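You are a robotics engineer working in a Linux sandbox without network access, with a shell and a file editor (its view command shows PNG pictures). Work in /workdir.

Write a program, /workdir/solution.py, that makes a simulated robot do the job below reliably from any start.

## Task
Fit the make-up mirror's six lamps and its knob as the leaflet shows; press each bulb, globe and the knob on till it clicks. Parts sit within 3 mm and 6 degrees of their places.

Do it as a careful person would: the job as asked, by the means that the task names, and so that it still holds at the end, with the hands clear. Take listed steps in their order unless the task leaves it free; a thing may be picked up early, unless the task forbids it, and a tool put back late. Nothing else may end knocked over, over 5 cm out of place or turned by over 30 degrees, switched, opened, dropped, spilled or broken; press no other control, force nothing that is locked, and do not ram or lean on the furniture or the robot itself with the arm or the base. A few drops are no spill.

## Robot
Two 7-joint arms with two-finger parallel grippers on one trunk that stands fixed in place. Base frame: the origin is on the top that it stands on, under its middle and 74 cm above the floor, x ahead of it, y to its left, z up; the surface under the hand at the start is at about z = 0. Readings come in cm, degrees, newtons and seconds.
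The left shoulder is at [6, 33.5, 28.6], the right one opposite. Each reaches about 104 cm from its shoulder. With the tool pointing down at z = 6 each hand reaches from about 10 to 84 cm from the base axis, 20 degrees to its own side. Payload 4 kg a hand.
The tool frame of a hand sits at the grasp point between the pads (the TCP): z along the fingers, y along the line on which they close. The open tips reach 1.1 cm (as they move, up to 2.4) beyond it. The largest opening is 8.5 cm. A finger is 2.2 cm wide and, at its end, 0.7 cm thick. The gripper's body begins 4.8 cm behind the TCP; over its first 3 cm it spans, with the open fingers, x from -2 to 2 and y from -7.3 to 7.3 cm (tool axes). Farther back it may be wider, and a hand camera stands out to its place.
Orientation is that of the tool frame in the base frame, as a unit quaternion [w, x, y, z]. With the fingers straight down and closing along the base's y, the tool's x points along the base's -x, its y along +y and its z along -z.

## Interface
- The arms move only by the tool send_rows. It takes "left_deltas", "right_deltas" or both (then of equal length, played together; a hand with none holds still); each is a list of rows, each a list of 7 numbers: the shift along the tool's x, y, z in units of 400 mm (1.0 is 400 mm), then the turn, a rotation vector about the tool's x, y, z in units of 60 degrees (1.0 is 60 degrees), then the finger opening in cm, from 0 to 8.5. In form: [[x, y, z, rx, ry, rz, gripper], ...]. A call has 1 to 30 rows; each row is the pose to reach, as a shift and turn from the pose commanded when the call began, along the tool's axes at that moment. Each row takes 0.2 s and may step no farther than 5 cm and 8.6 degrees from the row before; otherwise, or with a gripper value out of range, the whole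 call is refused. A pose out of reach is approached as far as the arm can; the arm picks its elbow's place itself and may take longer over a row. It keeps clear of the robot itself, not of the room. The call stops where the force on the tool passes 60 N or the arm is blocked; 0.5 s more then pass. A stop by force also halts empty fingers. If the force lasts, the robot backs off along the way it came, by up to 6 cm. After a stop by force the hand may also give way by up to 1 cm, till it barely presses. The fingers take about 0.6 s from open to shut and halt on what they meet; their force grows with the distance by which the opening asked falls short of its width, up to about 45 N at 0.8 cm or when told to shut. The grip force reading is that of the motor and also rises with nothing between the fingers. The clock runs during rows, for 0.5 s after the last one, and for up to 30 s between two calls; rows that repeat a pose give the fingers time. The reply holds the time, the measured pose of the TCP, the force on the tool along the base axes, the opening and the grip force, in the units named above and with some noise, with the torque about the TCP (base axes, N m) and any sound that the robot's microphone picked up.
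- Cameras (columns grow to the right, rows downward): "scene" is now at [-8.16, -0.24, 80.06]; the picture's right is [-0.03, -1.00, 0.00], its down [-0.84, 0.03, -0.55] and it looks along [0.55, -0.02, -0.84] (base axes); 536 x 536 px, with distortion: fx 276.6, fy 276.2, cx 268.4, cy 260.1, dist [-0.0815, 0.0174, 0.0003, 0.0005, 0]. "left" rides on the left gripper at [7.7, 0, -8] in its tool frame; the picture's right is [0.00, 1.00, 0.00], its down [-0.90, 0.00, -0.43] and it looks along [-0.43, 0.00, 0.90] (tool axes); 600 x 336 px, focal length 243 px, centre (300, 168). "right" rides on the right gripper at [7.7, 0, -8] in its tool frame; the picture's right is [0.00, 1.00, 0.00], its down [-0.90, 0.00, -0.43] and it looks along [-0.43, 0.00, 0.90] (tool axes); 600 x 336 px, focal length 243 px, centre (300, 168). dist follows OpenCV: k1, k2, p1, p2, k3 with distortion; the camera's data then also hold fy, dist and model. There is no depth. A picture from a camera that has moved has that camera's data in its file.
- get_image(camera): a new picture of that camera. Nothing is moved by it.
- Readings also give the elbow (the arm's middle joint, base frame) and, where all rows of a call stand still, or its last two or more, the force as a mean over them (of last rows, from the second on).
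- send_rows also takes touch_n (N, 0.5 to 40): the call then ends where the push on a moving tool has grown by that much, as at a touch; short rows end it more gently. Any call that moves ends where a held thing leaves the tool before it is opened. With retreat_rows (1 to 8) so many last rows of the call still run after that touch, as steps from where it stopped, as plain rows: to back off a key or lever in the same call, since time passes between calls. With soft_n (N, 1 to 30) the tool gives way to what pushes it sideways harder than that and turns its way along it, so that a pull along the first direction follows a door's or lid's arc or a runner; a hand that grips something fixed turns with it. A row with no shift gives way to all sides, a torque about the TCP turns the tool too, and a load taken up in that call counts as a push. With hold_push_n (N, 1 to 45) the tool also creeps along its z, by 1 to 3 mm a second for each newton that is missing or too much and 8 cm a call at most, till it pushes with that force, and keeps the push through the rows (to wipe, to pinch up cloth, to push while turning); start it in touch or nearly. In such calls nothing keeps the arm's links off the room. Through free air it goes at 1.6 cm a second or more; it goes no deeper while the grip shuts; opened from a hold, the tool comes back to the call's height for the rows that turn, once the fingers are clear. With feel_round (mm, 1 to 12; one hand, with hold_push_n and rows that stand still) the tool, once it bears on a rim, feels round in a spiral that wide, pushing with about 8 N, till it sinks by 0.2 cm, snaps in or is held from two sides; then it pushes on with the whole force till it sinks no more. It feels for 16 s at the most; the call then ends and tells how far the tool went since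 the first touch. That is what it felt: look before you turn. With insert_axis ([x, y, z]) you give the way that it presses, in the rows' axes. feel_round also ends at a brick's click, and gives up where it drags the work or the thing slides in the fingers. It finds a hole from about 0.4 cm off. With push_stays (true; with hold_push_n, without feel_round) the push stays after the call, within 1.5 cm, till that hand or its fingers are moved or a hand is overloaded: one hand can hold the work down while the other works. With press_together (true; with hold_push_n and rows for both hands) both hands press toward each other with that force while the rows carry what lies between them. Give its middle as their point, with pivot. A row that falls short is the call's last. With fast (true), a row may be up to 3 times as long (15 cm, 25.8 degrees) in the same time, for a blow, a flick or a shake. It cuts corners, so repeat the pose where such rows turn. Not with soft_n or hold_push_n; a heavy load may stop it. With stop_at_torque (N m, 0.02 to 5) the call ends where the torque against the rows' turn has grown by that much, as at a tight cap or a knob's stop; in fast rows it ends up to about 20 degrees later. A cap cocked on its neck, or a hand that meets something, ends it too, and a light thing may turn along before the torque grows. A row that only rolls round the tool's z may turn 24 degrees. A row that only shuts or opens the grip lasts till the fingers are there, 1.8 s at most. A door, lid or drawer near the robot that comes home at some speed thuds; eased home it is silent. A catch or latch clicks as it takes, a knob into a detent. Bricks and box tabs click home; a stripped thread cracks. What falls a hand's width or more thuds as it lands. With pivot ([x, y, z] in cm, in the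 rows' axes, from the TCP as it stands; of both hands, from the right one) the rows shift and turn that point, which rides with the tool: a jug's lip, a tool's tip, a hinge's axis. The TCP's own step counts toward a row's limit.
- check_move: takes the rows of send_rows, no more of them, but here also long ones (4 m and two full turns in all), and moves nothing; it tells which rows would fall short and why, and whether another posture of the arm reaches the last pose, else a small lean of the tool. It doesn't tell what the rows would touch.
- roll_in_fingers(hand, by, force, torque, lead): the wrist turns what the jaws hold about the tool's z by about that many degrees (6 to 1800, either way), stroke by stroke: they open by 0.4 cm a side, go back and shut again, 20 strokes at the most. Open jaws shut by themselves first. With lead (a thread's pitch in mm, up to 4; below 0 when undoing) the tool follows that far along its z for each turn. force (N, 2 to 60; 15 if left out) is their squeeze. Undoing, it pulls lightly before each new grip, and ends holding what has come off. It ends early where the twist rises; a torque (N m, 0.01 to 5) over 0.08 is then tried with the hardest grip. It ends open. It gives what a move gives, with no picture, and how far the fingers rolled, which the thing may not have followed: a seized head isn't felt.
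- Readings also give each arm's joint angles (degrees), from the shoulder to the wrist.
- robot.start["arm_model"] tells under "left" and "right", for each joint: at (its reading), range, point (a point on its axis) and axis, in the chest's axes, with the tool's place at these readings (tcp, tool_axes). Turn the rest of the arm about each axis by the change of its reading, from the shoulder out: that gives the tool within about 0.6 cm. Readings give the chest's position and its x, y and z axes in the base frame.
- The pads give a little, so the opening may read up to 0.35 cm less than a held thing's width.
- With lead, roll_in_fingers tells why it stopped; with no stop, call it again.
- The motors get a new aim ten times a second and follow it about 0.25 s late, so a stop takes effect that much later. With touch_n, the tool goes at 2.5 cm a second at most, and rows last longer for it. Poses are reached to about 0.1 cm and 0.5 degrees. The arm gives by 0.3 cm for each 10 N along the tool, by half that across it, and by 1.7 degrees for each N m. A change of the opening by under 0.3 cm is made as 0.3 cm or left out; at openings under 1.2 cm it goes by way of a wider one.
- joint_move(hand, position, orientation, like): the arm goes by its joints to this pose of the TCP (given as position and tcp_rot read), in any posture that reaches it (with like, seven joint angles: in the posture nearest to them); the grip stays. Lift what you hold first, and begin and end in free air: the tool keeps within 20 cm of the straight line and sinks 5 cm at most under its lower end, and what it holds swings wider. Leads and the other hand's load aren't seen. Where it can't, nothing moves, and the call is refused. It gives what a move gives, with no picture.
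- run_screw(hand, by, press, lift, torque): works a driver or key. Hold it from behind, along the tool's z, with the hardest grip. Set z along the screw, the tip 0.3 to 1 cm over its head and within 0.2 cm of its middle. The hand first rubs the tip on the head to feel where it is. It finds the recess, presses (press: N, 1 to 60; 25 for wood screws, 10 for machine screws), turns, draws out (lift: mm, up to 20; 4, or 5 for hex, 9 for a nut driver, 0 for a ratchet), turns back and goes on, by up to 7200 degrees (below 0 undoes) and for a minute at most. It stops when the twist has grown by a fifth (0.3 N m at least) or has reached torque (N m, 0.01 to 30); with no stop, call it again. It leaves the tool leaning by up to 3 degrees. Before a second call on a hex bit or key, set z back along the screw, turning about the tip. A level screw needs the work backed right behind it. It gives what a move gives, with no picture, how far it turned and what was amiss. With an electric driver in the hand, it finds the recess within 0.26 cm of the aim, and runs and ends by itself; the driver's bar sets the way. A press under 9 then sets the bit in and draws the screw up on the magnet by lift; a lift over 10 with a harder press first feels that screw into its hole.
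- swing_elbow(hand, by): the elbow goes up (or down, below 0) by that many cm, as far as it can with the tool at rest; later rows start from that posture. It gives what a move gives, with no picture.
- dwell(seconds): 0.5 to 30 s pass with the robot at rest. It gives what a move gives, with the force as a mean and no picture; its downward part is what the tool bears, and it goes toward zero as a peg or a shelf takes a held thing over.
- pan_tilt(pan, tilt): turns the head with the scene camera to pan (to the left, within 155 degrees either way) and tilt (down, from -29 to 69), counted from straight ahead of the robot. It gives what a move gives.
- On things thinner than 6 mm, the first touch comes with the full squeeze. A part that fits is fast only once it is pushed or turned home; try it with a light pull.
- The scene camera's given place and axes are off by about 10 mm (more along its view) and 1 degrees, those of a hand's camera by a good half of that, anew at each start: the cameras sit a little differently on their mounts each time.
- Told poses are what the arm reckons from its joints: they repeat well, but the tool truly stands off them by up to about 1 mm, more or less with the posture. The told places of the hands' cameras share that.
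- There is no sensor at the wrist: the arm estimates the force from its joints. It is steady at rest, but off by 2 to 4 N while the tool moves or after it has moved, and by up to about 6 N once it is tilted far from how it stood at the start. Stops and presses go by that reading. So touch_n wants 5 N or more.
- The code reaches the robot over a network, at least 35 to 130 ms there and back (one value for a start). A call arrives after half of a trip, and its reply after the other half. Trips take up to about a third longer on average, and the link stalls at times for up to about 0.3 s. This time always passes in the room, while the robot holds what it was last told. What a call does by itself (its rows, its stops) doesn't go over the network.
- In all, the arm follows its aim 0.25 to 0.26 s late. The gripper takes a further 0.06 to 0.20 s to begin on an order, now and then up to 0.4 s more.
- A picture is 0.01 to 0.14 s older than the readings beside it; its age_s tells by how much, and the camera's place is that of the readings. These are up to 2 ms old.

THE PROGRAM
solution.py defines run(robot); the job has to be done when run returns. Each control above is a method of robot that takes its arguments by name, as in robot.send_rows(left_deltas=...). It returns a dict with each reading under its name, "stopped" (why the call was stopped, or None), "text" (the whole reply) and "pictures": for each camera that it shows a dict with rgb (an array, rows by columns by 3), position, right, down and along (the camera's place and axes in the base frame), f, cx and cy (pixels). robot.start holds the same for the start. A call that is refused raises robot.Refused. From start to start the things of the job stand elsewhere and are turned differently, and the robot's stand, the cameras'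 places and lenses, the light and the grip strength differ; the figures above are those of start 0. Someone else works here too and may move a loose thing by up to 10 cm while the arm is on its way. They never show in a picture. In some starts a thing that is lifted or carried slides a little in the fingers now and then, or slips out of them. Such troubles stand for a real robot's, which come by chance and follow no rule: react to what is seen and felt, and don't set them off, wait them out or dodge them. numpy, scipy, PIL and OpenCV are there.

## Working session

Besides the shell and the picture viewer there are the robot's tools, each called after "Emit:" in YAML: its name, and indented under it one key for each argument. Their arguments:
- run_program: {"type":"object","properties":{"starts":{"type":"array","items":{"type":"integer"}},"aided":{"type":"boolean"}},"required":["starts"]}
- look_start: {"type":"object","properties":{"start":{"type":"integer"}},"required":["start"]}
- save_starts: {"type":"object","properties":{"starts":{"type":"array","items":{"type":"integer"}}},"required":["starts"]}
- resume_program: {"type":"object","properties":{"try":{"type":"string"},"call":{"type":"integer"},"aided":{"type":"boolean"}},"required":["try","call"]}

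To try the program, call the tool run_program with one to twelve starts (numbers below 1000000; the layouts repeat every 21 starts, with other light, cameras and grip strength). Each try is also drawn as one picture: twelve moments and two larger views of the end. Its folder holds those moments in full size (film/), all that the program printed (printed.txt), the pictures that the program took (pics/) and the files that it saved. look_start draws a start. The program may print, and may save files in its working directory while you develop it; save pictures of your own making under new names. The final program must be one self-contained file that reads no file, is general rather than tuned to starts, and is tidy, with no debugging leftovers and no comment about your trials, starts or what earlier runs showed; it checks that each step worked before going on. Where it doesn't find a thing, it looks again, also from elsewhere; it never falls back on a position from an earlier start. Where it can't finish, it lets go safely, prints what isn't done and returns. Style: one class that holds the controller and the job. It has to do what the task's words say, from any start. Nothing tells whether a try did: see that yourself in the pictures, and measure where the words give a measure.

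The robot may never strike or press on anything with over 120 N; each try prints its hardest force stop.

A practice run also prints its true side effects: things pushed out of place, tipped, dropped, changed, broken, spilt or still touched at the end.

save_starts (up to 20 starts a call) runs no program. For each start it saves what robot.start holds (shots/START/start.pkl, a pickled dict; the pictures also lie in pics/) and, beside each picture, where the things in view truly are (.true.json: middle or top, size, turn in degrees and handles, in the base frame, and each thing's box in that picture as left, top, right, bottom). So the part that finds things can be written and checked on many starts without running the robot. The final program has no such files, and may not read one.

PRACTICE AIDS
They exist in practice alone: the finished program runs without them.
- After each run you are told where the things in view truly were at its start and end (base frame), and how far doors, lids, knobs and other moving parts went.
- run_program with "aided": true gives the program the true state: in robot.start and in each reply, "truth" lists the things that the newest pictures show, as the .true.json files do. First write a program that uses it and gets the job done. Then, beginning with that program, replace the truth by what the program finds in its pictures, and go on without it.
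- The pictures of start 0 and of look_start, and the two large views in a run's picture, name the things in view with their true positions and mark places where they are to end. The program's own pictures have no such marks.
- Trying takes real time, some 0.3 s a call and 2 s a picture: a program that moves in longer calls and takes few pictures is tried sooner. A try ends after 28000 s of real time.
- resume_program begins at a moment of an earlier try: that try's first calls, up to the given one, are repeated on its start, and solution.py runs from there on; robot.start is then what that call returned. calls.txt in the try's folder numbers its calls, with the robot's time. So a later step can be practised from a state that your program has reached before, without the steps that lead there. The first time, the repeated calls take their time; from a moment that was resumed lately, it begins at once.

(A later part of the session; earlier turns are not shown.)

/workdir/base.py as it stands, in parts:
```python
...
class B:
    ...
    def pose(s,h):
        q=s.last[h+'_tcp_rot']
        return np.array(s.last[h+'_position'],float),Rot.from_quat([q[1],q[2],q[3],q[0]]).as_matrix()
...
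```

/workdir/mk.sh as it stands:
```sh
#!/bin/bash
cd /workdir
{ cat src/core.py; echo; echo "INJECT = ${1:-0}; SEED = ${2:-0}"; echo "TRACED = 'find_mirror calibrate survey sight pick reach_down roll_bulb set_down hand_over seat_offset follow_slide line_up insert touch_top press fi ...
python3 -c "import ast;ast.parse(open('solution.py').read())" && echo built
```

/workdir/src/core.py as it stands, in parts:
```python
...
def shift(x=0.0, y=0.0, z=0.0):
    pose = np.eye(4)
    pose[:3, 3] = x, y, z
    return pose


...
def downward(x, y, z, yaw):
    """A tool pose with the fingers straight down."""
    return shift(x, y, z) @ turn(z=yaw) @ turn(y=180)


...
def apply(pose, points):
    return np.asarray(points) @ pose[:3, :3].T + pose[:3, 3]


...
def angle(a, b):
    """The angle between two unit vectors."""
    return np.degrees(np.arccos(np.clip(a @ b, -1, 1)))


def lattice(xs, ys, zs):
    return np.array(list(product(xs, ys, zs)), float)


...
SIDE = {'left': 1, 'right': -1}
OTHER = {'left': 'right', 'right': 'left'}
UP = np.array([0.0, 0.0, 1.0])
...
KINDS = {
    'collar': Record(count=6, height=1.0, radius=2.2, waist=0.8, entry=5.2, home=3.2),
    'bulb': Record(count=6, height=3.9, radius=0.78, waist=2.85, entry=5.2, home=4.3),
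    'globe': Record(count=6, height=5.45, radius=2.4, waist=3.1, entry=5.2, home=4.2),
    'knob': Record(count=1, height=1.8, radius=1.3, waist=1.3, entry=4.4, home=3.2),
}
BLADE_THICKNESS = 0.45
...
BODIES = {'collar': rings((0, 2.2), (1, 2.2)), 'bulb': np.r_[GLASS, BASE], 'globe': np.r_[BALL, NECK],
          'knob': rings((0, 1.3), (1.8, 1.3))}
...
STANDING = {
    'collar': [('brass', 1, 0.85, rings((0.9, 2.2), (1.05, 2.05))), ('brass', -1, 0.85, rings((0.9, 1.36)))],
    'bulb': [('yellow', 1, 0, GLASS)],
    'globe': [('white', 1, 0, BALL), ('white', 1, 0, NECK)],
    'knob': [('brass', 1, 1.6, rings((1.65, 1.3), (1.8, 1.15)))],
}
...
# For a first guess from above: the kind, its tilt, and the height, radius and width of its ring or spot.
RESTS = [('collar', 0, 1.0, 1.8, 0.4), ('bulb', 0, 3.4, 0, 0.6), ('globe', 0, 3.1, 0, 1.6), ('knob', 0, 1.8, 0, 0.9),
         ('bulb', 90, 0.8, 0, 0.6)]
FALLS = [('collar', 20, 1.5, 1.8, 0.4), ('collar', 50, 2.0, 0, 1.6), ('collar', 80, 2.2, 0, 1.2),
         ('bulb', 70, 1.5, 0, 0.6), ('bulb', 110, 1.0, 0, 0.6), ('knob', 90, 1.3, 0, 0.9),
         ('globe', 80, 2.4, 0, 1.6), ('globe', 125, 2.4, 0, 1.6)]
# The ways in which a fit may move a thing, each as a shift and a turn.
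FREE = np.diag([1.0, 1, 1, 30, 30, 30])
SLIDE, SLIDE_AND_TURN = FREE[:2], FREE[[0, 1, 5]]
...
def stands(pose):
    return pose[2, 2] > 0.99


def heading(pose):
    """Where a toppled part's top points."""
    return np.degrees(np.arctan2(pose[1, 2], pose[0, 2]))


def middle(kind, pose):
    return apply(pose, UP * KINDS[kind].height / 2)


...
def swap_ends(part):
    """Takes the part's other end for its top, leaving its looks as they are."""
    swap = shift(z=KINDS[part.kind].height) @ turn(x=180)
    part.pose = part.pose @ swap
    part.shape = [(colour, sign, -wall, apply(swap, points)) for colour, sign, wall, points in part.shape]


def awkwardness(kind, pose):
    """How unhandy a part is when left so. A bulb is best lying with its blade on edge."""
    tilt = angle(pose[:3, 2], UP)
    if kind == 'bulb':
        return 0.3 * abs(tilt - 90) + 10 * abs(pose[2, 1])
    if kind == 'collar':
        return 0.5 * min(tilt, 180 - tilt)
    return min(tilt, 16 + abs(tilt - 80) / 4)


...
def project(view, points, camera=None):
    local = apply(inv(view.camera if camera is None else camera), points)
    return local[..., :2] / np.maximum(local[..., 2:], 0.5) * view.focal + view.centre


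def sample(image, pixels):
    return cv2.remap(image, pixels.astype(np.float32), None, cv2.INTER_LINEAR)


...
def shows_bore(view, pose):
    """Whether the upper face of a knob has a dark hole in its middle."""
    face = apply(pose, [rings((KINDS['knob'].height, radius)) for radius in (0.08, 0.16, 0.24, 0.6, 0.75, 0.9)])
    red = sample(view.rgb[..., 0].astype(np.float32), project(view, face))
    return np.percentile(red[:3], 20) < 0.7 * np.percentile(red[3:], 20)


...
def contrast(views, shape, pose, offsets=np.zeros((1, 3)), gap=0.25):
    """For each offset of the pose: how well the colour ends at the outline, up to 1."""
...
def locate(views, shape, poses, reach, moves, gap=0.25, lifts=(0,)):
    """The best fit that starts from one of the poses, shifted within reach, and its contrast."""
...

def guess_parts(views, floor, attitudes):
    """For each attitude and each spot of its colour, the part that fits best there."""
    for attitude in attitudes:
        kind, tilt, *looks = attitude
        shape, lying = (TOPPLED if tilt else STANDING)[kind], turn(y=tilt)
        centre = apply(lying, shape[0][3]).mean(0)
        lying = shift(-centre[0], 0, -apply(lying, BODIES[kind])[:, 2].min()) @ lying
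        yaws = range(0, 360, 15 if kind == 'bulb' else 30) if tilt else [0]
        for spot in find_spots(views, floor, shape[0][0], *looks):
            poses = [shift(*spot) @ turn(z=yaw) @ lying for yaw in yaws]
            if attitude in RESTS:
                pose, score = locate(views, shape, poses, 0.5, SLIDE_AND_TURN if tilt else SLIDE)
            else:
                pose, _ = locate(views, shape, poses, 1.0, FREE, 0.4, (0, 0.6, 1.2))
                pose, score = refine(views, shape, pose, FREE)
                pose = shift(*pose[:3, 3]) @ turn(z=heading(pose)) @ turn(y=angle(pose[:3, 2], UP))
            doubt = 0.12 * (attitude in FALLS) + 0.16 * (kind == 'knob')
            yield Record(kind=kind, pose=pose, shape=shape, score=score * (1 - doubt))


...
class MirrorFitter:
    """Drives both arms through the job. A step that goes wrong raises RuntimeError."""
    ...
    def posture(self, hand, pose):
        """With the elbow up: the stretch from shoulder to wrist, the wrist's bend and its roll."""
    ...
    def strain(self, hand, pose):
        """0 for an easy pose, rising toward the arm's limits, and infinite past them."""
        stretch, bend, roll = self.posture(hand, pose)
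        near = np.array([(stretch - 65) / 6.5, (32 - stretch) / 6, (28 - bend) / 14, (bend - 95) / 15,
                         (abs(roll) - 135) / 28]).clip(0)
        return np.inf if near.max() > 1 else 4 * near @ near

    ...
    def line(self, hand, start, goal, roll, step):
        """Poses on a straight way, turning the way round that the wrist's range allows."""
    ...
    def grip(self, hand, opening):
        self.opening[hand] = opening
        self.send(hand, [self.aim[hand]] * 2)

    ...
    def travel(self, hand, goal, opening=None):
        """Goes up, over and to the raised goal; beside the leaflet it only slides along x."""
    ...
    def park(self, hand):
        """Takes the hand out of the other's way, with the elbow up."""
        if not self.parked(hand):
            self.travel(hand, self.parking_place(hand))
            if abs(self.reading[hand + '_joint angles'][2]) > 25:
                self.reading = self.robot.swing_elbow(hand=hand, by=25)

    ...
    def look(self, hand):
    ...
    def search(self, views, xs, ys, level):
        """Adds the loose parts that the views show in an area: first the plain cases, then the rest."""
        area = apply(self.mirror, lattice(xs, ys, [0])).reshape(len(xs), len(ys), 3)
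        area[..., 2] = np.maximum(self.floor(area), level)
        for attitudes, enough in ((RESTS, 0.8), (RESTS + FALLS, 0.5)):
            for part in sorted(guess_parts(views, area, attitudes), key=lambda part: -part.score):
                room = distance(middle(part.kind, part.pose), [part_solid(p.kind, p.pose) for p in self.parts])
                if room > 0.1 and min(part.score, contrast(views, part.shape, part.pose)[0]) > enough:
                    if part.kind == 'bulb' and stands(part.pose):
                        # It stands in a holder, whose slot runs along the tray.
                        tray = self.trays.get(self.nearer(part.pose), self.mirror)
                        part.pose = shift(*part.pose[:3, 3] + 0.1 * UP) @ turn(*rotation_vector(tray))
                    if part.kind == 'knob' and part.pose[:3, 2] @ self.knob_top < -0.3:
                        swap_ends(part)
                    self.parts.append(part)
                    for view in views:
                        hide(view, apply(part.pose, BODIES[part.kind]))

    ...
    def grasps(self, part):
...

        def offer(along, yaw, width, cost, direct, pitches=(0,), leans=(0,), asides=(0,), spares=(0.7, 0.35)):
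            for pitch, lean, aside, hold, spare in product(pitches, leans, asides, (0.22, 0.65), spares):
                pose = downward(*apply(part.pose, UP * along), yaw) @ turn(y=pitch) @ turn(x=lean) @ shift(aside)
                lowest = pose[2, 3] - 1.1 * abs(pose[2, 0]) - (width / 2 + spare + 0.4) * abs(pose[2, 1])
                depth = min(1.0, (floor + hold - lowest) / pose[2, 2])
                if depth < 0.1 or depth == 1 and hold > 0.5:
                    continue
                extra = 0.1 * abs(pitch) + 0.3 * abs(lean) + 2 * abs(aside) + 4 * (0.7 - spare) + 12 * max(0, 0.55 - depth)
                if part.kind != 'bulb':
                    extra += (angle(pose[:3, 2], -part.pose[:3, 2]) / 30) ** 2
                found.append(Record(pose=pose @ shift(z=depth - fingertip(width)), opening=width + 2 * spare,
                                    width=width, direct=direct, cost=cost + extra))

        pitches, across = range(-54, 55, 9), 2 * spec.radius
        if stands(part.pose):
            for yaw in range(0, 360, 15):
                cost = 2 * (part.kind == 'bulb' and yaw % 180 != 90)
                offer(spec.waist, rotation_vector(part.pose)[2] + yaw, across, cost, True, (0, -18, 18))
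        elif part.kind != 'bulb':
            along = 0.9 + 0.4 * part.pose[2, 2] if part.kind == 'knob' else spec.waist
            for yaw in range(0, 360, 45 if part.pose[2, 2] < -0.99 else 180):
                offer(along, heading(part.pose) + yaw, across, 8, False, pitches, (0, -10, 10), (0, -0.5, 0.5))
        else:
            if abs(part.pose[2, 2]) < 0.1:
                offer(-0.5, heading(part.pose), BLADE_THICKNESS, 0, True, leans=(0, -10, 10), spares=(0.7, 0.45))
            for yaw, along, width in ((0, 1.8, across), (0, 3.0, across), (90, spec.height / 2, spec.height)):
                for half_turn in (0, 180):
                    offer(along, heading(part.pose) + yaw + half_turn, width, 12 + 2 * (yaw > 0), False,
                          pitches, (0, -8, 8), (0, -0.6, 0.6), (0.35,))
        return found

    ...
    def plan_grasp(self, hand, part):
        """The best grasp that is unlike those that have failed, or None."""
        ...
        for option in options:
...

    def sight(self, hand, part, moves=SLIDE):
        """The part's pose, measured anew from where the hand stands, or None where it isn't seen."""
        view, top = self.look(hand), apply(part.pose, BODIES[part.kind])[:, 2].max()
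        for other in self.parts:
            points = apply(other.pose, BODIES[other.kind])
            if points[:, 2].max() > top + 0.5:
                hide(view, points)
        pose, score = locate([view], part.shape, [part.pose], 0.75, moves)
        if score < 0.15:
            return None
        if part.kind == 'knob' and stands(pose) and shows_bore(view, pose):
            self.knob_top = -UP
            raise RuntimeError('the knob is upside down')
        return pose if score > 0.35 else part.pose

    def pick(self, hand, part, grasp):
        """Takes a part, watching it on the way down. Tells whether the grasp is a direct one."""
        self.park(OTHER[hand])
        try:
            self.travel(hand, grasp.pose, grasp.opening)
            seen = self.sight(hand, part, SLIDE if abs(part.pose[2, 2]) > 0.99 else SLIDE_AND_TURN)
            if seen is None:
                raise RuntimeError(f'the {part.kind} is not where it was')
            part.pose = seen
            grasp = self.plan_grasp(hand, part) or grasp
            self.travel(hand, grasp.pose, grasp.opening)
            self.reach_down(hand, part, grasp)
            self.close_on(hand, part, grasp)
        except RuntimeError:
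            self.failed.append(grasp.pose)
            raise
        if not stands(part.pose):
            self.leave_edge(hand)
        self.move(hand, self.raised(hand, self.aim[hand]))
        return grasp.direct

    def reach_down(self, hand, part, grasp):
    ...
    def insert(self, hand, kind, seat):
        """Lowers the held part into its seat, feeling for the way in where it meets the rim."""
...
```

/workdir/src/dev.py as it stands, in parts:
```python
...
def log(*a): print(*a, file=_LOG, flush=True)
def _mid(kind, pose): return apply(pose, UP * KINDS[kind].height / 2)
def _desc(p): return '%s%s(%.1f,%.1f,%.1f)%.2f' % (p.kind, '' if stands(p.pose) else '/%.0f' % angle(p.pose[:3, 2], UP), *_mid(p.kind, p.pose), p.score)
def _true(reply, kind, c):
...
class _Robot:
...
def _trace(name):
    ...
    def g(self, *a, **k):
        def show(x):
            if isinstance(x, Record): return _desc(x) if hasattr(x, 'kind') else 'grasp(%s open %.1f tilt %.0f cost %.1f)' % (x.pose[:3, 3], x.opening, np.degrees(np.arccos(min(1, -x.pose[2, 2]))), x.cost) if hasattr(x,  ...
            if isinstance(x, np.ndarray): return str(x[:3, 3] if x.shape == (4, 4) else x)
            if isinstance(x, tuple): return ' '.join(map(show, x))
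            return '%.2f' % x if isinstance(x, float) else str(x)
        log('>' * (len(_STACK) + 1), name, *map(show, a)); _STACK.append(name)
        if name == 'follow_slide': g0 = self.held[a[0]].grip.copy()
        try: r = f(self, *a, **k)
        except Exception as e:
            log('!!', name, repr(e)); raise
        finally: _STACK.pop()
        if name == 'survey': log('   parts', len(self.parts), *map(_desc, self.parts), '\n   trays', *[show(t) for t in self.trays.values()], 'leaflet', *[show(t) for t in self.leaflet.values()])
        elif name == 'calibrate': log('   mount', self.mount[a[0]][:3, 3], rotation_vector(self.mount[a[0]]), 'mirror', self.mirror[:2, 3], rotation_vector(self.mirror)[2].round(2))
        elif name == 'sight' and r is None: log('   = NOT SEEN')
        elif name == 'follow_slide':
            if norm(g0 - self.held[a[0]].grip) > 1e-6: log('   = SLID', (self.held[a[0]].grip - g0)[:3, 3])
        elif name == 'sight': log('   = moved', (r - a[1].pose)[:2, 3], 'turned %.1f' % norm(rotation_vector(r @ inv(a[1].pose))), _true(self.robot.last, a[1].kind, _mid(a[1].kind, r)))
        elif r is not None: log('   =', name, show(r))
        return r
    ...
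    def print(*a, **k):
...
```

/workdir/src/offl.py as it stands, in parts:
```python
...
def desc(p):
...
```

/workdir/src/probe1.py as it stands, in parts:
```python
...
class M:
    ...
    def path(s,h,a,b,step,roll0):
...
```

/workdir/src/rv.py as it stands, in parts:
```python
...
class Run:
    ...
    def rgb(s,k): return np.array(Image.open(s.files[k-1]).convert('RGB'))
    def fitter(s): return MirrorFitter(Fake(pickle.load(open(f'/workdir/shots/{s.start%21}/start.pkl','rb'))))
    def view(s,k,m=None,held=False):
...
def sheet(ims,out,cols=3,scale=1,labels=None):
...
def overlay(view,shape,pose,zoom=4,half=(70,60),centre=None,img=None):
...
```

```bash
cd /workdir && cat > /tmp/k2.py <<'EOF'
import sys,re; sys.path.insert(0,'/workdir/src')
from rv import *
def surveys(name):
    L=open(f'/workdir/runs/{name}/log.txt').read().split('\n'); cur=None
    for l in L:
        if re.match(r'>+ survey',l): cur=[l.split()[2],[]]
        elif cur and ' pic ' in l: cur[1].append(int(l.split()[2]))
        elif cur and l.startswith('   parts'):
            m=re.search(r'knob(/\d+)?\(([^)]*)\)([\d.]+)',l)
            if m: yield cur[0],cur[1],np.array(m.group(2).split(','),float),m.group(0)
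            cur=None
def test(name,first=False,limit=99):
    r=Run(name); m=r.fitter(); n=0; last=None
    for hand,ks,c,txt in surveys(name):
        m.mirror=r.D[ks[0]]['mirror']
        if SIDE[hand]*(c[1]-m.mirror[1,3])<0: continue
        if last is not None and norm(c-last)<.6: continue
        last=c
        views=[r.view(k,m) for k in ks]
        z=0 if c[2]<1.15 and 'knob(' in txt else 0.5 if 'knob(' in txt and c[2]<2 else 2.7+.5 if c[2]>3 else (0 if abs(c[1]-m.mirror[1,3])>43.5 else .5)
        area=lattice(c[0]+np.arange(-3,3,.25),c[1]+np.arange(-3,3,.25),[z]).reshape(24,24,3)
        out=[]
        for att in [a for a in RESTS+FALLS if a[0]=='knob']:
            P=[p for p in guess_parts(views,area,[att])]
            if P:
                p=max(P,key=lambda p:p.score); out.append('%s raw %.2f head %.0f'%(desc(p),contrast(views,p.shape,p.pose)[0],heading(p.pose)))
        print(name,ks[0],txt,'|',' | '.join(out),flush=True); n+=1
        if first or n>=limit: break
if __name__=='__main__':
    for s in (7,12): test(f'022_start{s}')
    for d in sorted(glob.glob('/workdir/runs/01[89]_start*')): test(os.path.basename(d),True)
EOF
python3 /tmp/k2.py
```

```text
022_start7 16 knob/180(55.2,27.9,1.4)0.82 | knob(55.2,27.9,1.4)0.82 raw 0.98 head 0 | knob/92(55.3,27.8,1.6)0.45 raw 0.63 head 117
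022_start7 23 knob(52.2,27.0,1.4)0.61 | knob(52.2,27.0,1.4)0.61 raw 0.72 head 0 | knob/93(52.0,27.1,2.7)0.35 raw 0.48 head 92
022_start7 38 knob(52.8,26.3,1.4)0.59 | knob(52.8,26.3,1.4)0.59 raw 0.70 head 0 | knob/90(52.6,26.3,2.7)0.36 raw 0.49 head 90
022_start7 114 knob/88(52.3,-54.7,0.5)0.52 | knob(51.9,-54.6,0.9)0.44 raw 0.53 head 0 | knob/93(52.1,-54.6,1.1)0.54 raw 0.74 head -148
022_start7 121 knob(56.2,-53.2,0.9)0.84 | knob(56.2,-53.2,0.9)0.84 raw 1.00 head 0 | knob/104(56.2,-53.1,1.0)0.63 raw 0.87 head -44
022_start7 137 knob/86(52.1,-55.0,0.8)0.67 | knob(51.8,-54.9,0.9)0.45 raw 0.54 head 0 | knob/94(52.1,-55.0,0.8)0.67 raw 0.92 head -152
022_start7 144 knob/85(52.9,-54.4,1.2)0.58 | knob(52.6,-54.5,0.9)0.53 raw 0.63 head 0 | knob/95(52.9,-54.4,1.2)0.58 raw 0.81 head -151
022_start7 151 knob(53.2,-54.9,0.9)0.62 | knob(53.2,-54.9,0.9)0.62 raw 0.74 head 0 | knob/94(53.6,-54.9,0.9)0.61 raw 0.84 head -150
022_start7 176 knob/94(53.7,-54.9,0.5)0.63 | knob(53.5,-54.6,0.9)0.55 raw 0.65 head 0 | knob/86(53.7,-54.9,0.5)0.63 raw 0.87 head -123
022_start7 190 knob/93(53.8,-54.3,1.1)0.59 | knob(53.8,-54.1,0.9)0.58 raw 0.69 head 0 | knob/87(53.8,-54.3,1.1)0.59 raw 0.81 head -105
022_start7 201 knob(53.1,-55.2,0.9)0.69 | knob(53.1,-55.2,0.9)0.69 raw 0.82 head 0 | knob/95(53.2,-55.3,0.9)0.46 raw 0.64 head 8
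022_start12 16 knob/180(51.4,26.2,1.4)0.76 | knob(51.4,26.2,1.4)0.76 raw 0.91 head 0 | knob/78(51.4,26.2,1.5)0.41 raw 0.57 head 168
022_start12 33 knob(50.1,41.9,0.9)0.71 | knob(50.1,41.9,0.9)0.71 raw 0.85 head 0 | knob/89(50.2,42.1,0.9)0.63 raw 0.87 head 90
022_start12 106 knob(50.1,43.3,0.9)0.81 | knob(50.1,43.3,0.9)0.81 raw 0.97 head 0 | knob/82(50.1,43.3,0.8)0.61 raw 0.84 head 149
022_start12 133 knob(50.0,42.5,0.9)0.72 | knob(50.0,42.5,0.9)0.72 raw 0.86 head 0 | knob/89(50.1,42.5,1.1)0.62 raw 0.87 head 89
022_start12 167 knob(49.2,43.1,0.9)0.79 | knob(49.2,43.1,0.9)0.79 raw 0.94 head 0 | knob/107(49.2,43.2,0.8)0.57 raw 0.79 head 76
022_start12 194 knob(47.1,43.4,0.9)0.69 | knob(47.1,43.5,0.9)0.69 raw 0.83 head 0 | knob/89(47.2,43.4,1.3)0.61 raw 0.84 head 89
018_start13 16 knob(57.9,50.8,0.9)0.84 | knob(57.9,50.8,0.9)0.84 raw 0.99 head 0 | knob/103(58.1,50.9,0.4)0.62 raw 0.85 head 18
018_start14 16 knob(59.0,22.9,1.4)0.73 | knob(59.0,22.9,1.4)0.74 raw 0.88 head 0 | knob/94(59.0,22.9,1.5)0.49 raw 0.67 head 108
018_start15 16 knob(58.4,37.6,1.4)0.72 | knob(58.4,37.6,1.4)0.74 raw 0.88 head 0 | knob/111(58.5,37.6,1.7)0.30 raw 0.41 head 35
018_start16 16 knob(45.7,39.1,1.4)0.75 | knob(45.7,39.1,1.4)0.76 raw 0.90 head 0 | knob/105(45.7,39.1,1.6)0.42 raw 0.59 head 1
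018_start17 16 knob(37.9,40.9,0.9)0.79 | knob(37.9,40.9,0.9)0.79 raw 0.94 head 0 | knob/96(37.9,41.0,0.8)0.57 raw 0.79 head 163
018_start18 16 knob(59.2,21.8,1.4)0.60 | knob(59.2,21.8,1.4)0.63 raw 0.75 head 0 | knob/88(59.2,21.7,1.6)0.34 raw 0.48 head 151
018_start19 16 knob(57.0,24.3,1.4)0.76 | knob(57.0,24.3,1.4)0.77 raw 0.91 head 0 | knob/107(57.0,24.3,1.3)0.37 raw 0.52 head 28
018_start2 16 knob(58.9,29.5,1.4)0.82 | knob(58.9,29.5,1.4)0.82 raw 0.97 head 0 | knob/89(58.9,29.5,1.9)0.41 raw 0.57 head 26
018_start20 16 knob(55.2,29.1,1.4)0.83 | knob(55.2,29.1,1.4)0.82 raw 0.98 head 0 | knob/92(55.2,29.1,1.8)0.45 raw 0.63 head 7
018_start22 17 knob(36.0,26.9,1.4)0.56 | knob(36.0,26.9,1.4)0.59 raw 0.70 head 0 | knob/78(36.0,27.0,1.4)0.41 raw 0.56 head 1
018_start24 16 knob(57.3,35.4,1.4)0.79 | knob(57.3,35.4,1.4)0.79 raw 0.94 head 0 | knob/94(57.5,35.4,1.5)0.49 raw 0.68 head 152
018_start31 16 knob(59.1,41.1,0.9)0.84 | knob(59.1,41.1,0.9)0.83 raw 0.99 head 0 | knob/106(59.3,41.2,0.5)0.66 raw 0.92 head 28
019_start0 17 knob(58.0,25.4,1.4)0.70 | knob(58.0,25.4,1.4)0.70 raw 0.84 head 0 | knob/98(58.2,25.4,1.1)0.35 raw 0.48 head 34
019_start1 16 knob(35.7,26.8,1.4)0.72 | knob(35.7,26.8,1.4)0.72 raw 0.86 head 0 | knob/85(35.8,26.7,1.9)0.47 raw 0.65 head 26
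019_start14 16 knob(59.0,22.9,1.4)0.75 | knob(59.0,22.9,1.4)0.75 raw 0.89 head 0 | knob/92(59.0,22.9,1.6)0.41 raw 0.57 head 162
019_start3 16 knob(57.5,35.4,1.4)0.81 | knob(57.5,35.4,1.4)0.81 raw 0.97 head 0 | knob/84(57.6,35.4,1.6)0.45 raw 0.62 head 25
019_start4 16 knob(52.3,50.9,0.9)0.64 | knob(52.3,50.9,0.9)0.64 raw 0.76 head 0 | knob/102(52.3,51.1,0.6)0.60 raw 0.83 head -8
019_start5 16 knob(49.9,44.3,0.9)0.81 | knob(49.9,44.3,0.9)0.81 raw 0.97 head 0 | knob/77(49.9,44.4,0.8)0.62 raw 0.87 head 174
019_start6 16 knob(56.0,24.9,1.4)0.75 | knob(56.0,24.9,1.4)0.75 raw 0.89 head 0 | knob/78(56.1,24.9,1.9)0.41 raw 0.57 head 13
019_start7 16 knob(55.2,27.8,1.4)0.82 | knob(55.2,27.8,1.4)0.82 raw 0.97 head 0 | knob/96(55.3,27.8,1.6)0.47 raw 0.66 head 126
```

```bash
cd /workdir && cat > /tmp/k3.py <<'EOF'
import sys,re; sys.path.insert(0,'/workdir/src')
from rv import *
def firsts(name):
    L=open(f'/workdir/runs/{name}/log.txt').read().split('\n'); c=None
    for l in L:
        m=re.match(r'>+ pick \w+ knob\(([^)]*)\)',l)
        if m: c=np.array(m.group(1).split(','),float)
        elif c is not None and ' pic ' in l: yield int(l.split()[2]),c; c=None
def streaks(view, pose):
    steps=np.linspace(-.6,.6,9)
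    face=apply(pose,lattice(steps,steps,[1.8])).reshape(9,9,3)
    light=np.log(sample(view.rgb[...,0]+np.float32(8),project(view,face)))
    a,b=np.gradient(light,steps,steps)
    t=np.mean((a+1j*b)**2)
    return np.sqrt(abs(t)),np.degrees(np.angle(t))/2+90, np.sqrt(np.mean(a*a+b*b))
ims=[];lab=[]
names=['022_start7','022_start12']+[os.path.basename(d) for d in sorted(glob.glob('/workdir/runs/01[89]_start*'))]
for name in names:
    r=Run(name); m=r.fitter()
    for k,c in firsts(name):
        v=r.view(k,m); pose,score=locate([v],STANDING['knob'],[shift(*c-[0,0,.9])],.75,SLIDE)
        s,h,e=streaks(v,pose)
        im=overlay(v,STANDING['knob'],pose,2,(40,40))
        p=project(v,apply(pose,[[0,0,1.8],[np.cos(np.radians(h)),np.sin(np.radians(h)),1.8]])); d=p[1]-p[0]
        cv2.line(im,(80,80),(int(80+2*d[0]),int(80+2*d[1])),(0,255,0),1)
        ims.append(im); lab.append('%s:%d\ns%.2f e%.2f b%d\nsc%.2f'%(name[1:3]+'/'+name.split('start')[1],k,s,e,shows_bore(v,pose),score))
sheet(ims,'/workdir/v/s.png',10,1,lab); print(len(ims))
EOF
python3 /tmp/k3.py
```

```text
78
```

View /workdir/v/s.png

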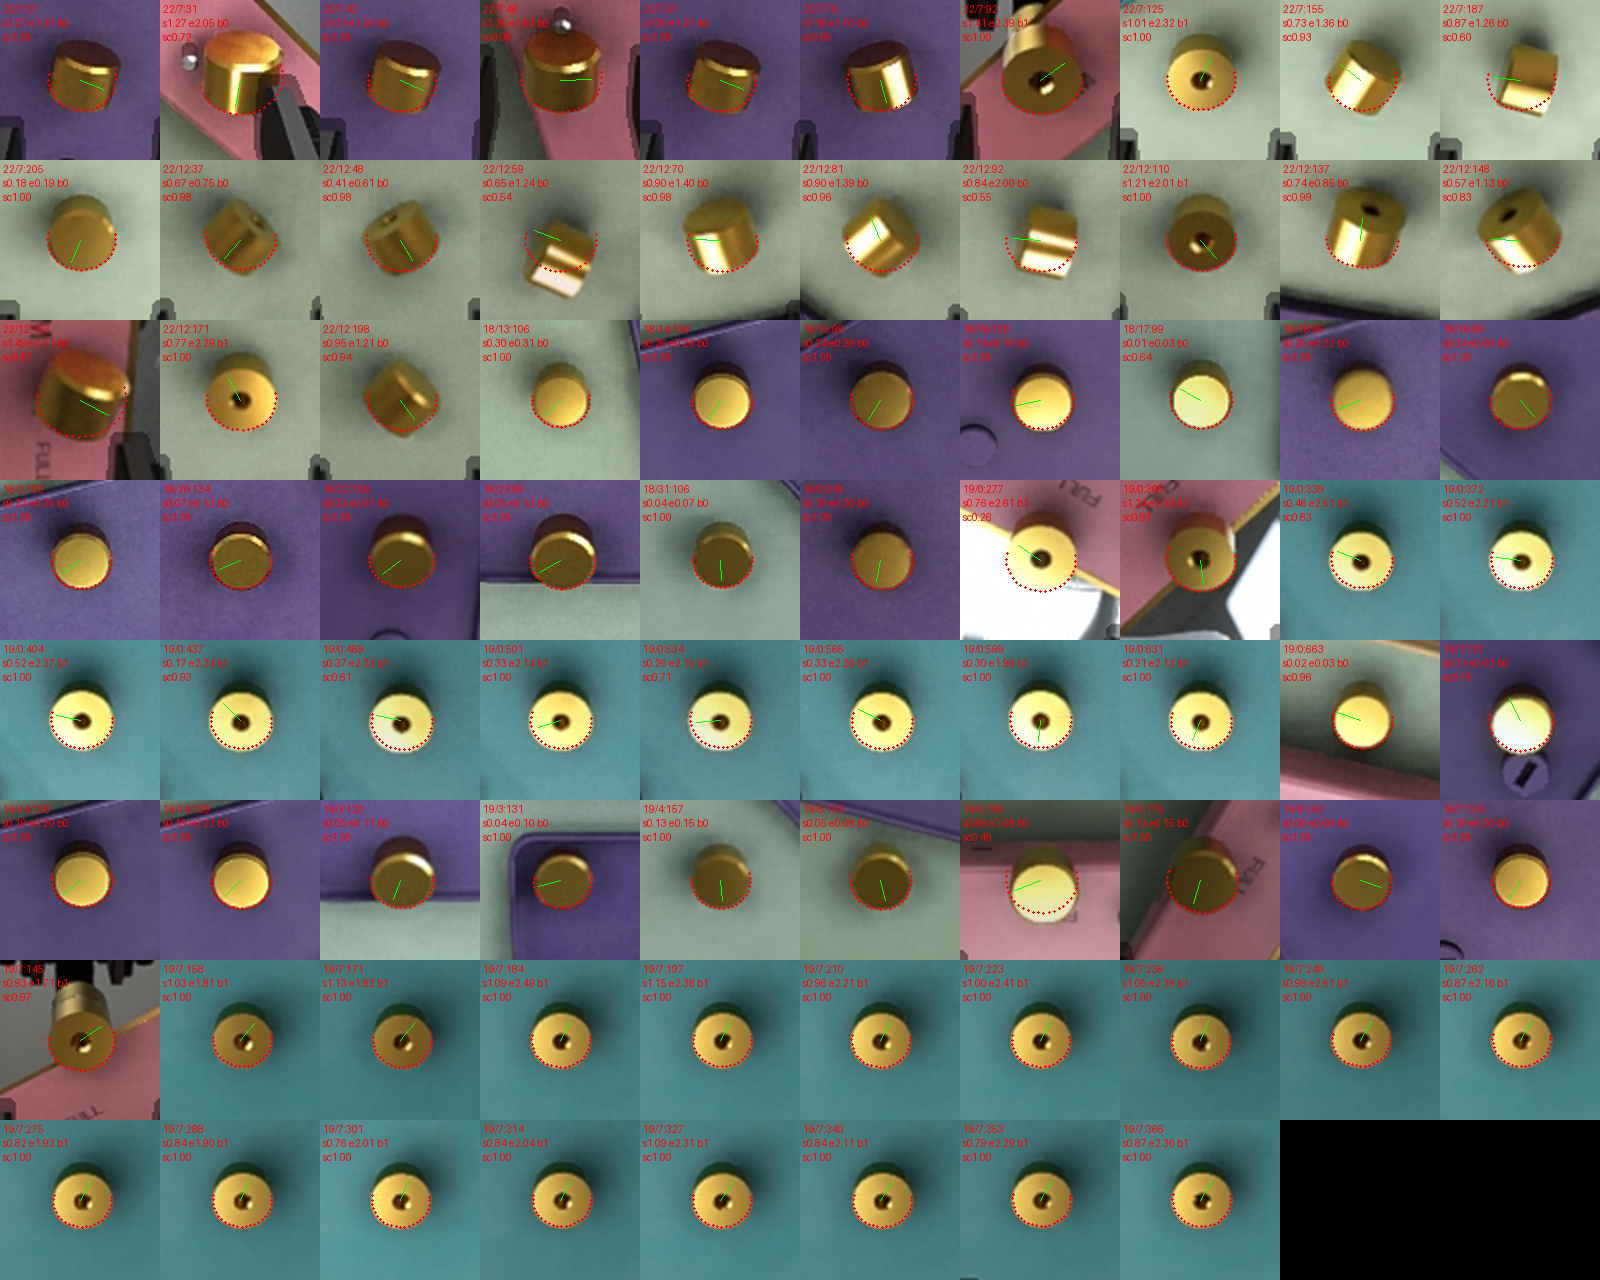

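```bash
cd /workdir && cp src/core.py src/core_v3.py && python3 - <<'EOF'
p='src/core.py'; s=open(p).read()
def rep(a,b):
    global s
    assert s.count(a)==1,(s.count(a),a)
    s=s.replace(a,b)
rep("""RESTS = [('collar', 0, 1.0, 1.8, 0.4), ('bulb', 0, 3.4, 0, 0.6), ('globe', 0, 3.1, 0, 1.6), ('knob', 0, 1.8, 0, 0.9),
         ('bulb', 90, 0.8, 0, 0.6)]
FALLS = [('collar', 20, 1.5, 1.8, 0.4), ('collar', 50, 2.0, 0, 1.6), ('collar', 80, 2.2, 0, 1.2),
         ('bulb', 70, 1.5, 0, 0.6), ('bulb', 110, 1.0, 0, 0.6), ('knob', 90, 1.3, 0, 0.9),
         ('globe', 80, 2.4, 0, 1.6), ('globe', 125, 2.4, 0, 1.6)]
""","""RESTS = [('collar', 0, 1.0, 1.8, 0.4), ('bulb', 0, 3.4, 0, 0.6), ('bulb', 90, 0.8, 0, 0.6), ('globe', 0, 3.1, 0, 1.6),
         ('knob', 0, 1.8, 0, 0.9), ('knob', 90, 1.3, 0, 0.9)]
FALLS = [('collar', 20, 1.5, 1.8, 0.4), ('collar', 50, 2.0, 0, 1.6), ('collar', 80, 2.2, 0, 1.2),
         ('bulb', 70, 1.5, 0, 0.6), ('bulb', 110, 1.0, 0, 0.6),
         ('globe', 80, 2.4, 0, 1.6), ('globe', 125, 2.4, 0, 1.6)]
""")
rep("""            doubt = 0.12 * (attitude in FALLS) + 0.16 * (kind == 'knob')
""","""            doubt = 0.12 * (attitude in FALLS) + (0.16 + 0.06 * (tilt > 0)) * (kind == 'knob')
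""")
rep("""    return min(tilt, 16 + abs(tilt - 80) / 4)
""","""    return min(tilt if kind == 'globe' else 0.3 * tilt, 16 + abs(tilt - 80) / 4)
""")
rep("""        for attitudes, enough in ((RESTS, 0.8), (RESTS + FALLS, 0.5)):
            for part in sorted(guess_parts(views, area, attitudes), key=lambda part: -part.score):
""","""        lacking = [kind for kind, spec in KINDS.items() if len(self.fitted[kind]) < spec.count]
        for attitudes, enough in ((RESTS, 0.8), (RESTS + FALLS, 0.5)):
            for part in sorted(guess_parts(views, area, attitudes, lacking), key=lambda part: -part.score):
""")
rep("""def guess_parts(views, floor, attitudes):
    \"\"\"For each attitude and each spot of its colour, the part that fits best there.\"\"\"
    for attitude in attitudes:
""","""def guess_parts(views, floor, attitudes, kinds):
    \"\"\"For each attitude of these kinds and each spot of its colour, the part that fits best there.\"\"\"
    for attitude in (attitude for attitude in attitudes if attitude[0] in kinds):
""")
rep("""                    if part.kind == 'knob' and part.pose[:3, 2] @ self.knob_top < -0.3:
                        swap_ends(part)
""","")
rep("""        if score < 0.15:
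            return None
        if part.kind == 'knob' and stands(pose) and shows_bore(view, pose):
            self.knob_top = -UP
            raise RuntimeError('the knob is upside down')
        return pose if score > 0.35 else part.pose
""","""        if score < 0.15:
            return None
        return pose if score > 0.35 else part.pose

    def examine_knob(self, hand, knob):
        \"\"\"Looks straight down on the knob, to tell whether it stands, lies or is upside down.\"\"\"
        x, y, _ = middle('knob', knob.pose)
        poses = [downward(x, y, 13, yaw) @ shift(-6.5) for yaw in range(45, 316, 45)]
        self.travel(hand, min(poses, key=lambda pose: self.strain(hand, pose) + 0.02 * abs(self.posture(hand, pose)[2])))
        view, steps = self.look(hand), np.arange(-2, 2, 0.25)
        floor = lattice(x + steps, y + steps, [apply(knob.pose, BODIES['knob'])[:, 2].min()]).reshape(len(steps), -1, 3)
        seen = max(guess_parts([view], floor, RESTS, ['knob']), key=lambda part: part.score, default=None)
        if seen is None or seen.score < 0.3:
            raise RuntimeError('the knob is not where it was')
        knob.pose, knob.shape = seen.pose, seen.shape
        if shows_bore(view, knob.pose) if stands(knob.pose) else knob.pose[:3, 2] @ self.knob_top < 0:
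            swap_ends(knob)
""")
rep("""        \"\"\"Takes a part, watching it on the way down. Tells whether the grasp is a direct one.\"\"\"
        self.park(OTHER[hand])
        try:
            self.travel""","""        \"\"\"Takes a part, watching it on the way down. Tells whether it can go on to its seat in that grip.\"\"\"
        self.park(OTHER[hand])
        try:
            if part.kind == 'knob':
                self.examine_knob(hand, part)
                grasp = self.plan_grasp(hand, part) or grasp
            self.travel""")
rep("""        return grasp.direct
""","""        return stands(part.pose) or grasp.width == BLADE_THICKNESS
""")
rep("""        \"\"\"Ways to take a part. A direct one leads on to its seat; after any other it is put down again.\"\"\"""",
"""        \"\"\"Ways to take a part. A toppled one is pinched by its blade, or else taken only to be laid better.\"\"\"""")
rep("def offer(along, yaw, width, cost, direct, pitches","def offer(along, yaw, width, cost, pitches")
rep("""                extra = 0.1 * abs(pitch) + 0.3 * abs(lean) + 2 * abs(aside) + 4 * (0.7 - spare) + 12 * max(0, 0.55 - depth)
                if part.kind != 'bulb':
                    extra += (angle(pose[:3, 2], -part.pose[:3, 2]) / 30) ** 2
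""","""                extra = 0.1 * abs(pitch) + 0.3 * abs(lean) + 2 * abs(aside)
                extra += 4 * (0.7 - spare) + 12 * max(0, 0.55 - depth)
                if part.kind != 'bulb':
                    # Best along the part's axis, and with the camera above it.
                    extra += (angle(pose[:3, 2], -part.pose[:3, 2]) / 30) ** 2 + 4 * max(0, -pose[2, 0])
""")
rep("width=width, direct=direct, cost=cost + extra))","width=width, cost=cost + extra))")
rep("across, cost, True, (0, -18, 18))","across, cost, (0, -18, 18))")
rep("across, 8, False, pitches,","across, 8, pitches,")
rep("BLADE_THICKNESS, 0, True, leans","BLADE_THICKNESS, 0, leans")
rep("12 + 2 * (yaw > 0), False,\n","12 + 2 * (yaw > 0),\n")
open(p,'w').write(s)
EOF
sed -i "s/calibrate survey sight pick/calibrate survey sight examine_knob pick/" mk.sh
python3 - <<'EOF'
p='/workdir/src/dev.py'; s=open(p).read()
s=s.replace("        elif name == 'sight' and r is None:","        elif name == 'examine_knob': log('   = knob', _desc(a[1]), 'heading %.0f' % heading(a[1].pose), _true(self.robot.last, 'knob', _mid('knob', a[1].pose)))\n        elif name == 'sight' and r is None:")
open(p,'w').write(s)
EOF
cat > mk_knob.sh <<'EOG'
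./mk.sh $1 $2 && cat >> solution.py <<'EOF'
_sb = shows_bore
_first = [True]
def shows_bore(view, pose):
    if _first[0]:
        _first[0] = False; return True
    return _sb(view, pose)
_fa = MirrorFitter.fit_all
MirrorFitter.fit_all = lambda self, kind: _fa(self, kind) if kind == 'knob' else None
_ek = MirrorFitter.examine_knob
_n = [0]
def _examine(self, hand, knob):
    _ek(self, hand, knob)
    log('   top was', self.knob_top)
MirrorFitter.examine_knob = _examine
EOF
EOG
bash mk_knob.sh
```

```text
built
```

Emit:
run_program:
  starts: [7,3,12]
  aided: true

```text
start 7: the program ran to its end; ended at 319 s after 187 calls; force stops 0; side effects: none; picture: runs/023_start7/film.png
truly, at the start (base frame, cm): lamp collar middle [37.2, -38.1, 1.0], turned 90.0 degrees; lamp collar middle [44.7, -38.1, 1.0], turned 90.0 degrees; lamp collar middle [52.2, -38.0, 1.0], turned 90.0 degrees; lamp collar middle [44.1, 32.9, 1.0], turned 115.0 degrees; lamp collar middle [38.6, 40.6, 0.5], turned -149.0 degrees; lamp collar middle [46.0, 41.3, 0.5], turned -20.0 degrees; plug-in bulb middle [29.2, -45.2, 0.8], turned -69.0 degrees; opal globe middle [37.2, -45.5, 3.2], turned 90.0 degrees; plug-in bulb middle [44.7, -31.9, 2.6], turned -180.0 degrees; opal globe middle [44.7, -45.5, 3.2], turned 90.0 degrees; plug-in bulb middle [52.2, -31.8, 2.6], turned -180.0 degrees; opal globe middle [52.2, -45.4, 3.2], turned 90.0 degrees; plug-in bulb middle [36.5, 19.3, 2.6], turned 180.0 degrees; opal globe middle [36.5, 32.9, 3.2], turned 90.0 degrees; plug-in bulb middle [60.3, 30.7, 1.3], turned -29.0 degrees; opal globe middle [56.7, 41.1, 2.7], turned -77.0 degrees
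truly, at the end (base frame, cm): lamp collar middle [37.2, -38.1, 1.0], turned 90.0 degrees; lamp collar middle [44.7, -38.1, 1.0], turned 90.0 degrees; lamp collar middle [52.2, -38.0, 1.0], turned 90.0 degrees; lamp collar middle [44.1, 32.9, 1.0], turned 115.0 degrees; lamp collar middle [38.6, 40.6, 0.5], turned -149.0 degrees; lamp collar middle [46.0, 41.3, 0.5], turned -20.0 degrees; plug-in bulb middle [29.2, -45.2, 0.8], turned -69.0 degrees; opal globe middle [37.2, -45.5, 3.2], turned 90.0 degrees; plug-in bulb middle [44.7, -31.9, 2.6], turned -180.0 degrees; opal globe middle [44.7, -45.5, 3.2], turned 90.0 degrees; opal globe middle [52.2, -45.4, 3.2], turned 90.0 degrees; plug-in bulb middle [36.5, 19.3, 2.6], turned 180.0 degrees; opal globe middle [36.5, 32.9, 3.2], turned 90.0 degrees; plug-in bulb middle [60.3, 30.7, 1.3], turned -29.0 degrees; opal globe middle [56.7, 41.1, 2.7], turned -77.0 degrees; plug-in bulb middle [47.5, 19.8, 1.3], turned 126.0 degrees
not fitted: 6 x collar, 6 x bulb, 6 x globe
t 318.9 calls 187 clicks 1

start 3: the program ran to its end; ended at 462 s after 235 calls; force stops 0; side effects: none; picture: runs/023_start3/film.png
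truly, at the start (base frame, cm): lamp collar middle [36.5, -37.5, 1.0], turned 90.0 degrees; lamp collar middle [44.0, -37.5, 1.0], turned 90.0 degrees; lamp collar middle [51.5, -37.5, 1.0], turned 90.0 degrees; lamp collar middle [46.1, 23.3, 1.0], turned -67.0 degrees; lamp collar middle [39.5, 41.3, 0.5], turned -126.0 degrees; lamp collar middle [57.6, 25.7, 1.0], turned 20.0 degrees; plug-in bulb middle [36.5, -31.3, 2.6], turned -180.0 degrees; opal globe middle [36.5, -44.9, 3.2], turned 90.0 degrees; plug-in bulb middle [44.0, -31.3, 2.6], turned 180.0 degrees; opal globe middle [44.0, -44.9, 3.2], turned 90.0 degrees; plug-in bulb middle [51.5, -31.3, 2.6], turned -180.0 degrees; opal globe middle [51.5, -44.9, 3.2], turned 90.0 degrees; plug-in bulb middle [20.8, 21.7, 0.8], turned 11.0 degrees; opal globe middle [36.5, 32.9, 3.2], turned 90.0 degrees; plug-in bulb middle [59.1, 19.1, 1.3], turned 109.0 degrees; opal globe middle [44.0, 32.9, 3.2], turned 90.0 degrees
truly, at the end (base frame, cm): lamp collar middle [36.5, -37.5, 1.0], turned 90.0 degrees; lamp collar middle [44.0, -37.5, 1.0], turned 90.0 degrees; lamp collar middle [51.5, -37.5, 1.0], turned 90.0 degrees; lamp collar middle [46.1, 23.3, 1.0], turned -67.0 degrees; lamp collar middle [39.5, 41.3, 0.5], turned -126.0 degrees; lamp collar middle [57.6, 25.7, 1.0], turned 20.0 degrees; plug-in bulb middle [36.5, -31.3, 2.6], turned -180.0 degrees; opal globe middle [36.5, -44.9, 3.2], turned 90.0 degrees; plug-in bulb middle [44.0, -31.3, 2.6], turned 180.0 degrees; opal globe middle [44.0, -44.9, 3.2], turned 90.0 degrees; plug-in bulb middle [51.5, -31.3, 2.6], turned -180.0 degrees; opal globe middle [51.5, -44.9, 3.2], turned 90.0 degrees; plug-in bulb middle [20.8, 21.7, 0.8], turned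 11.0 degrees; opal globe middle [36.5, 32.9, 3.2], turned 90.0 degrees; plug-in bulb middle [59.1, 19.1, 1.3], turned 109.0 degrees; opal globe middle [44.0, 32.9, 3.2], turned 90.0 degrees
not fitted: 6 x collar, 6 x bulb, 6 x globe, 1 x knob
t 461.9 calls 235 clicks 0

start 12: the program ran to its end; ended at 408 s after 216 calls; force stops 0; side effects: none; picture: runs/023_start12/film.png
truly, at the start (base frame, cm): lamp collar middle [36.1, -38.6, 1.0], turned 91.0 degrees; lamp collar middle [43.6, -38.5, 1.0], turned 91.0 degrees; lamp collar middle [51.1, -38.5, 1.0], turned 91.0 degrees; lamp collar middle [39.2, 41.3, 0.5], turned -10.0 degrees; lamp collar middle [58.5, 41.3, 0.5], turned 70.0 degrees; lamp collar middle [34.7, 25.4, 1.0], turned 2.0 degrees; plug-in bulb middle [36.0, -32.4, 2.6], turned -179.0 degrees; opal globe middle [36.2, -46.0, 3.2], turned 91.0 degrees; plug-in bulb middle [43.5, -32.3, 2.6], turned -179.0 degrees; opal globe middle [43.7, -45.9, 3.2], turned 91.0 degrees; plug-in bulb middle [51.0, -32.3, 2.6], turned -179.0 degrees; opal globe middle [51.2, -45.9, 3.2], turned 91.0 degrees; plug-in bulb middle [36.5, 19.3, 2.6], turned 180.0 degrees; opal globe middle [36.5, 32.9, 3.2], turned 90.0 degrees; plug-in bulb middle [55.2, 17.1, 1.3], turned -83.0 degrees; opal globe middle [44.6, 27.9, 3.2], turned -16.0 degrees
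truly, at the end (base frame, cm): lamp collar middle [36.1, -38.6, 1.0], turned 91.0 degrees; lamp collar middle [43.6, -38.5, 1.0], turned 91.0 degrees; lamp collar middle [51.1, -38.5, 1.0], turned 91.0 degrees; lamp collar middle [39.2, 41.3, 0.5], turned -10.0 degrees; lamp collar middle [58.5, 41.3, 0.5], turned 70.0 degrees; lamp collar middle [34.7, 25.4, 1.0], turned 2.0 degrees; plug-in bulb middle [36.0, -32.4, 2.6], turned -179.0 degrees; opal globe middle [36.2, -46.0, 3.2], turned 91.0 degrees; plug-in bulb middle [43.5, -32.3, 2.6], turned -179.0 degrees; opal globe middle [43.7, -45.9, 3.2], turned 91.0 degrees; plug-in bulb middle [51.0, -32.3, 2.6], turned -179.0 degrees; opal globe middle [51.2, -45.9, 3.2], turned 91.0 degrees; plug-in bulb middle [36.5, 19.3, 2.6], turned 180.0 degrees; opal globe middle [36.5, 32.9, 3.2], turned 90.0 degrees; plug-in bulb middle [55.2, 17.1, 1.3], turned -83.0 degrees; opal globe middle [44.6, 27.9, 3.2], turned -16.0 degrees
not fitted: 6 x collar, 6 x bulb, 6 x globe
t 407.4 calls 216 clicks 1
```

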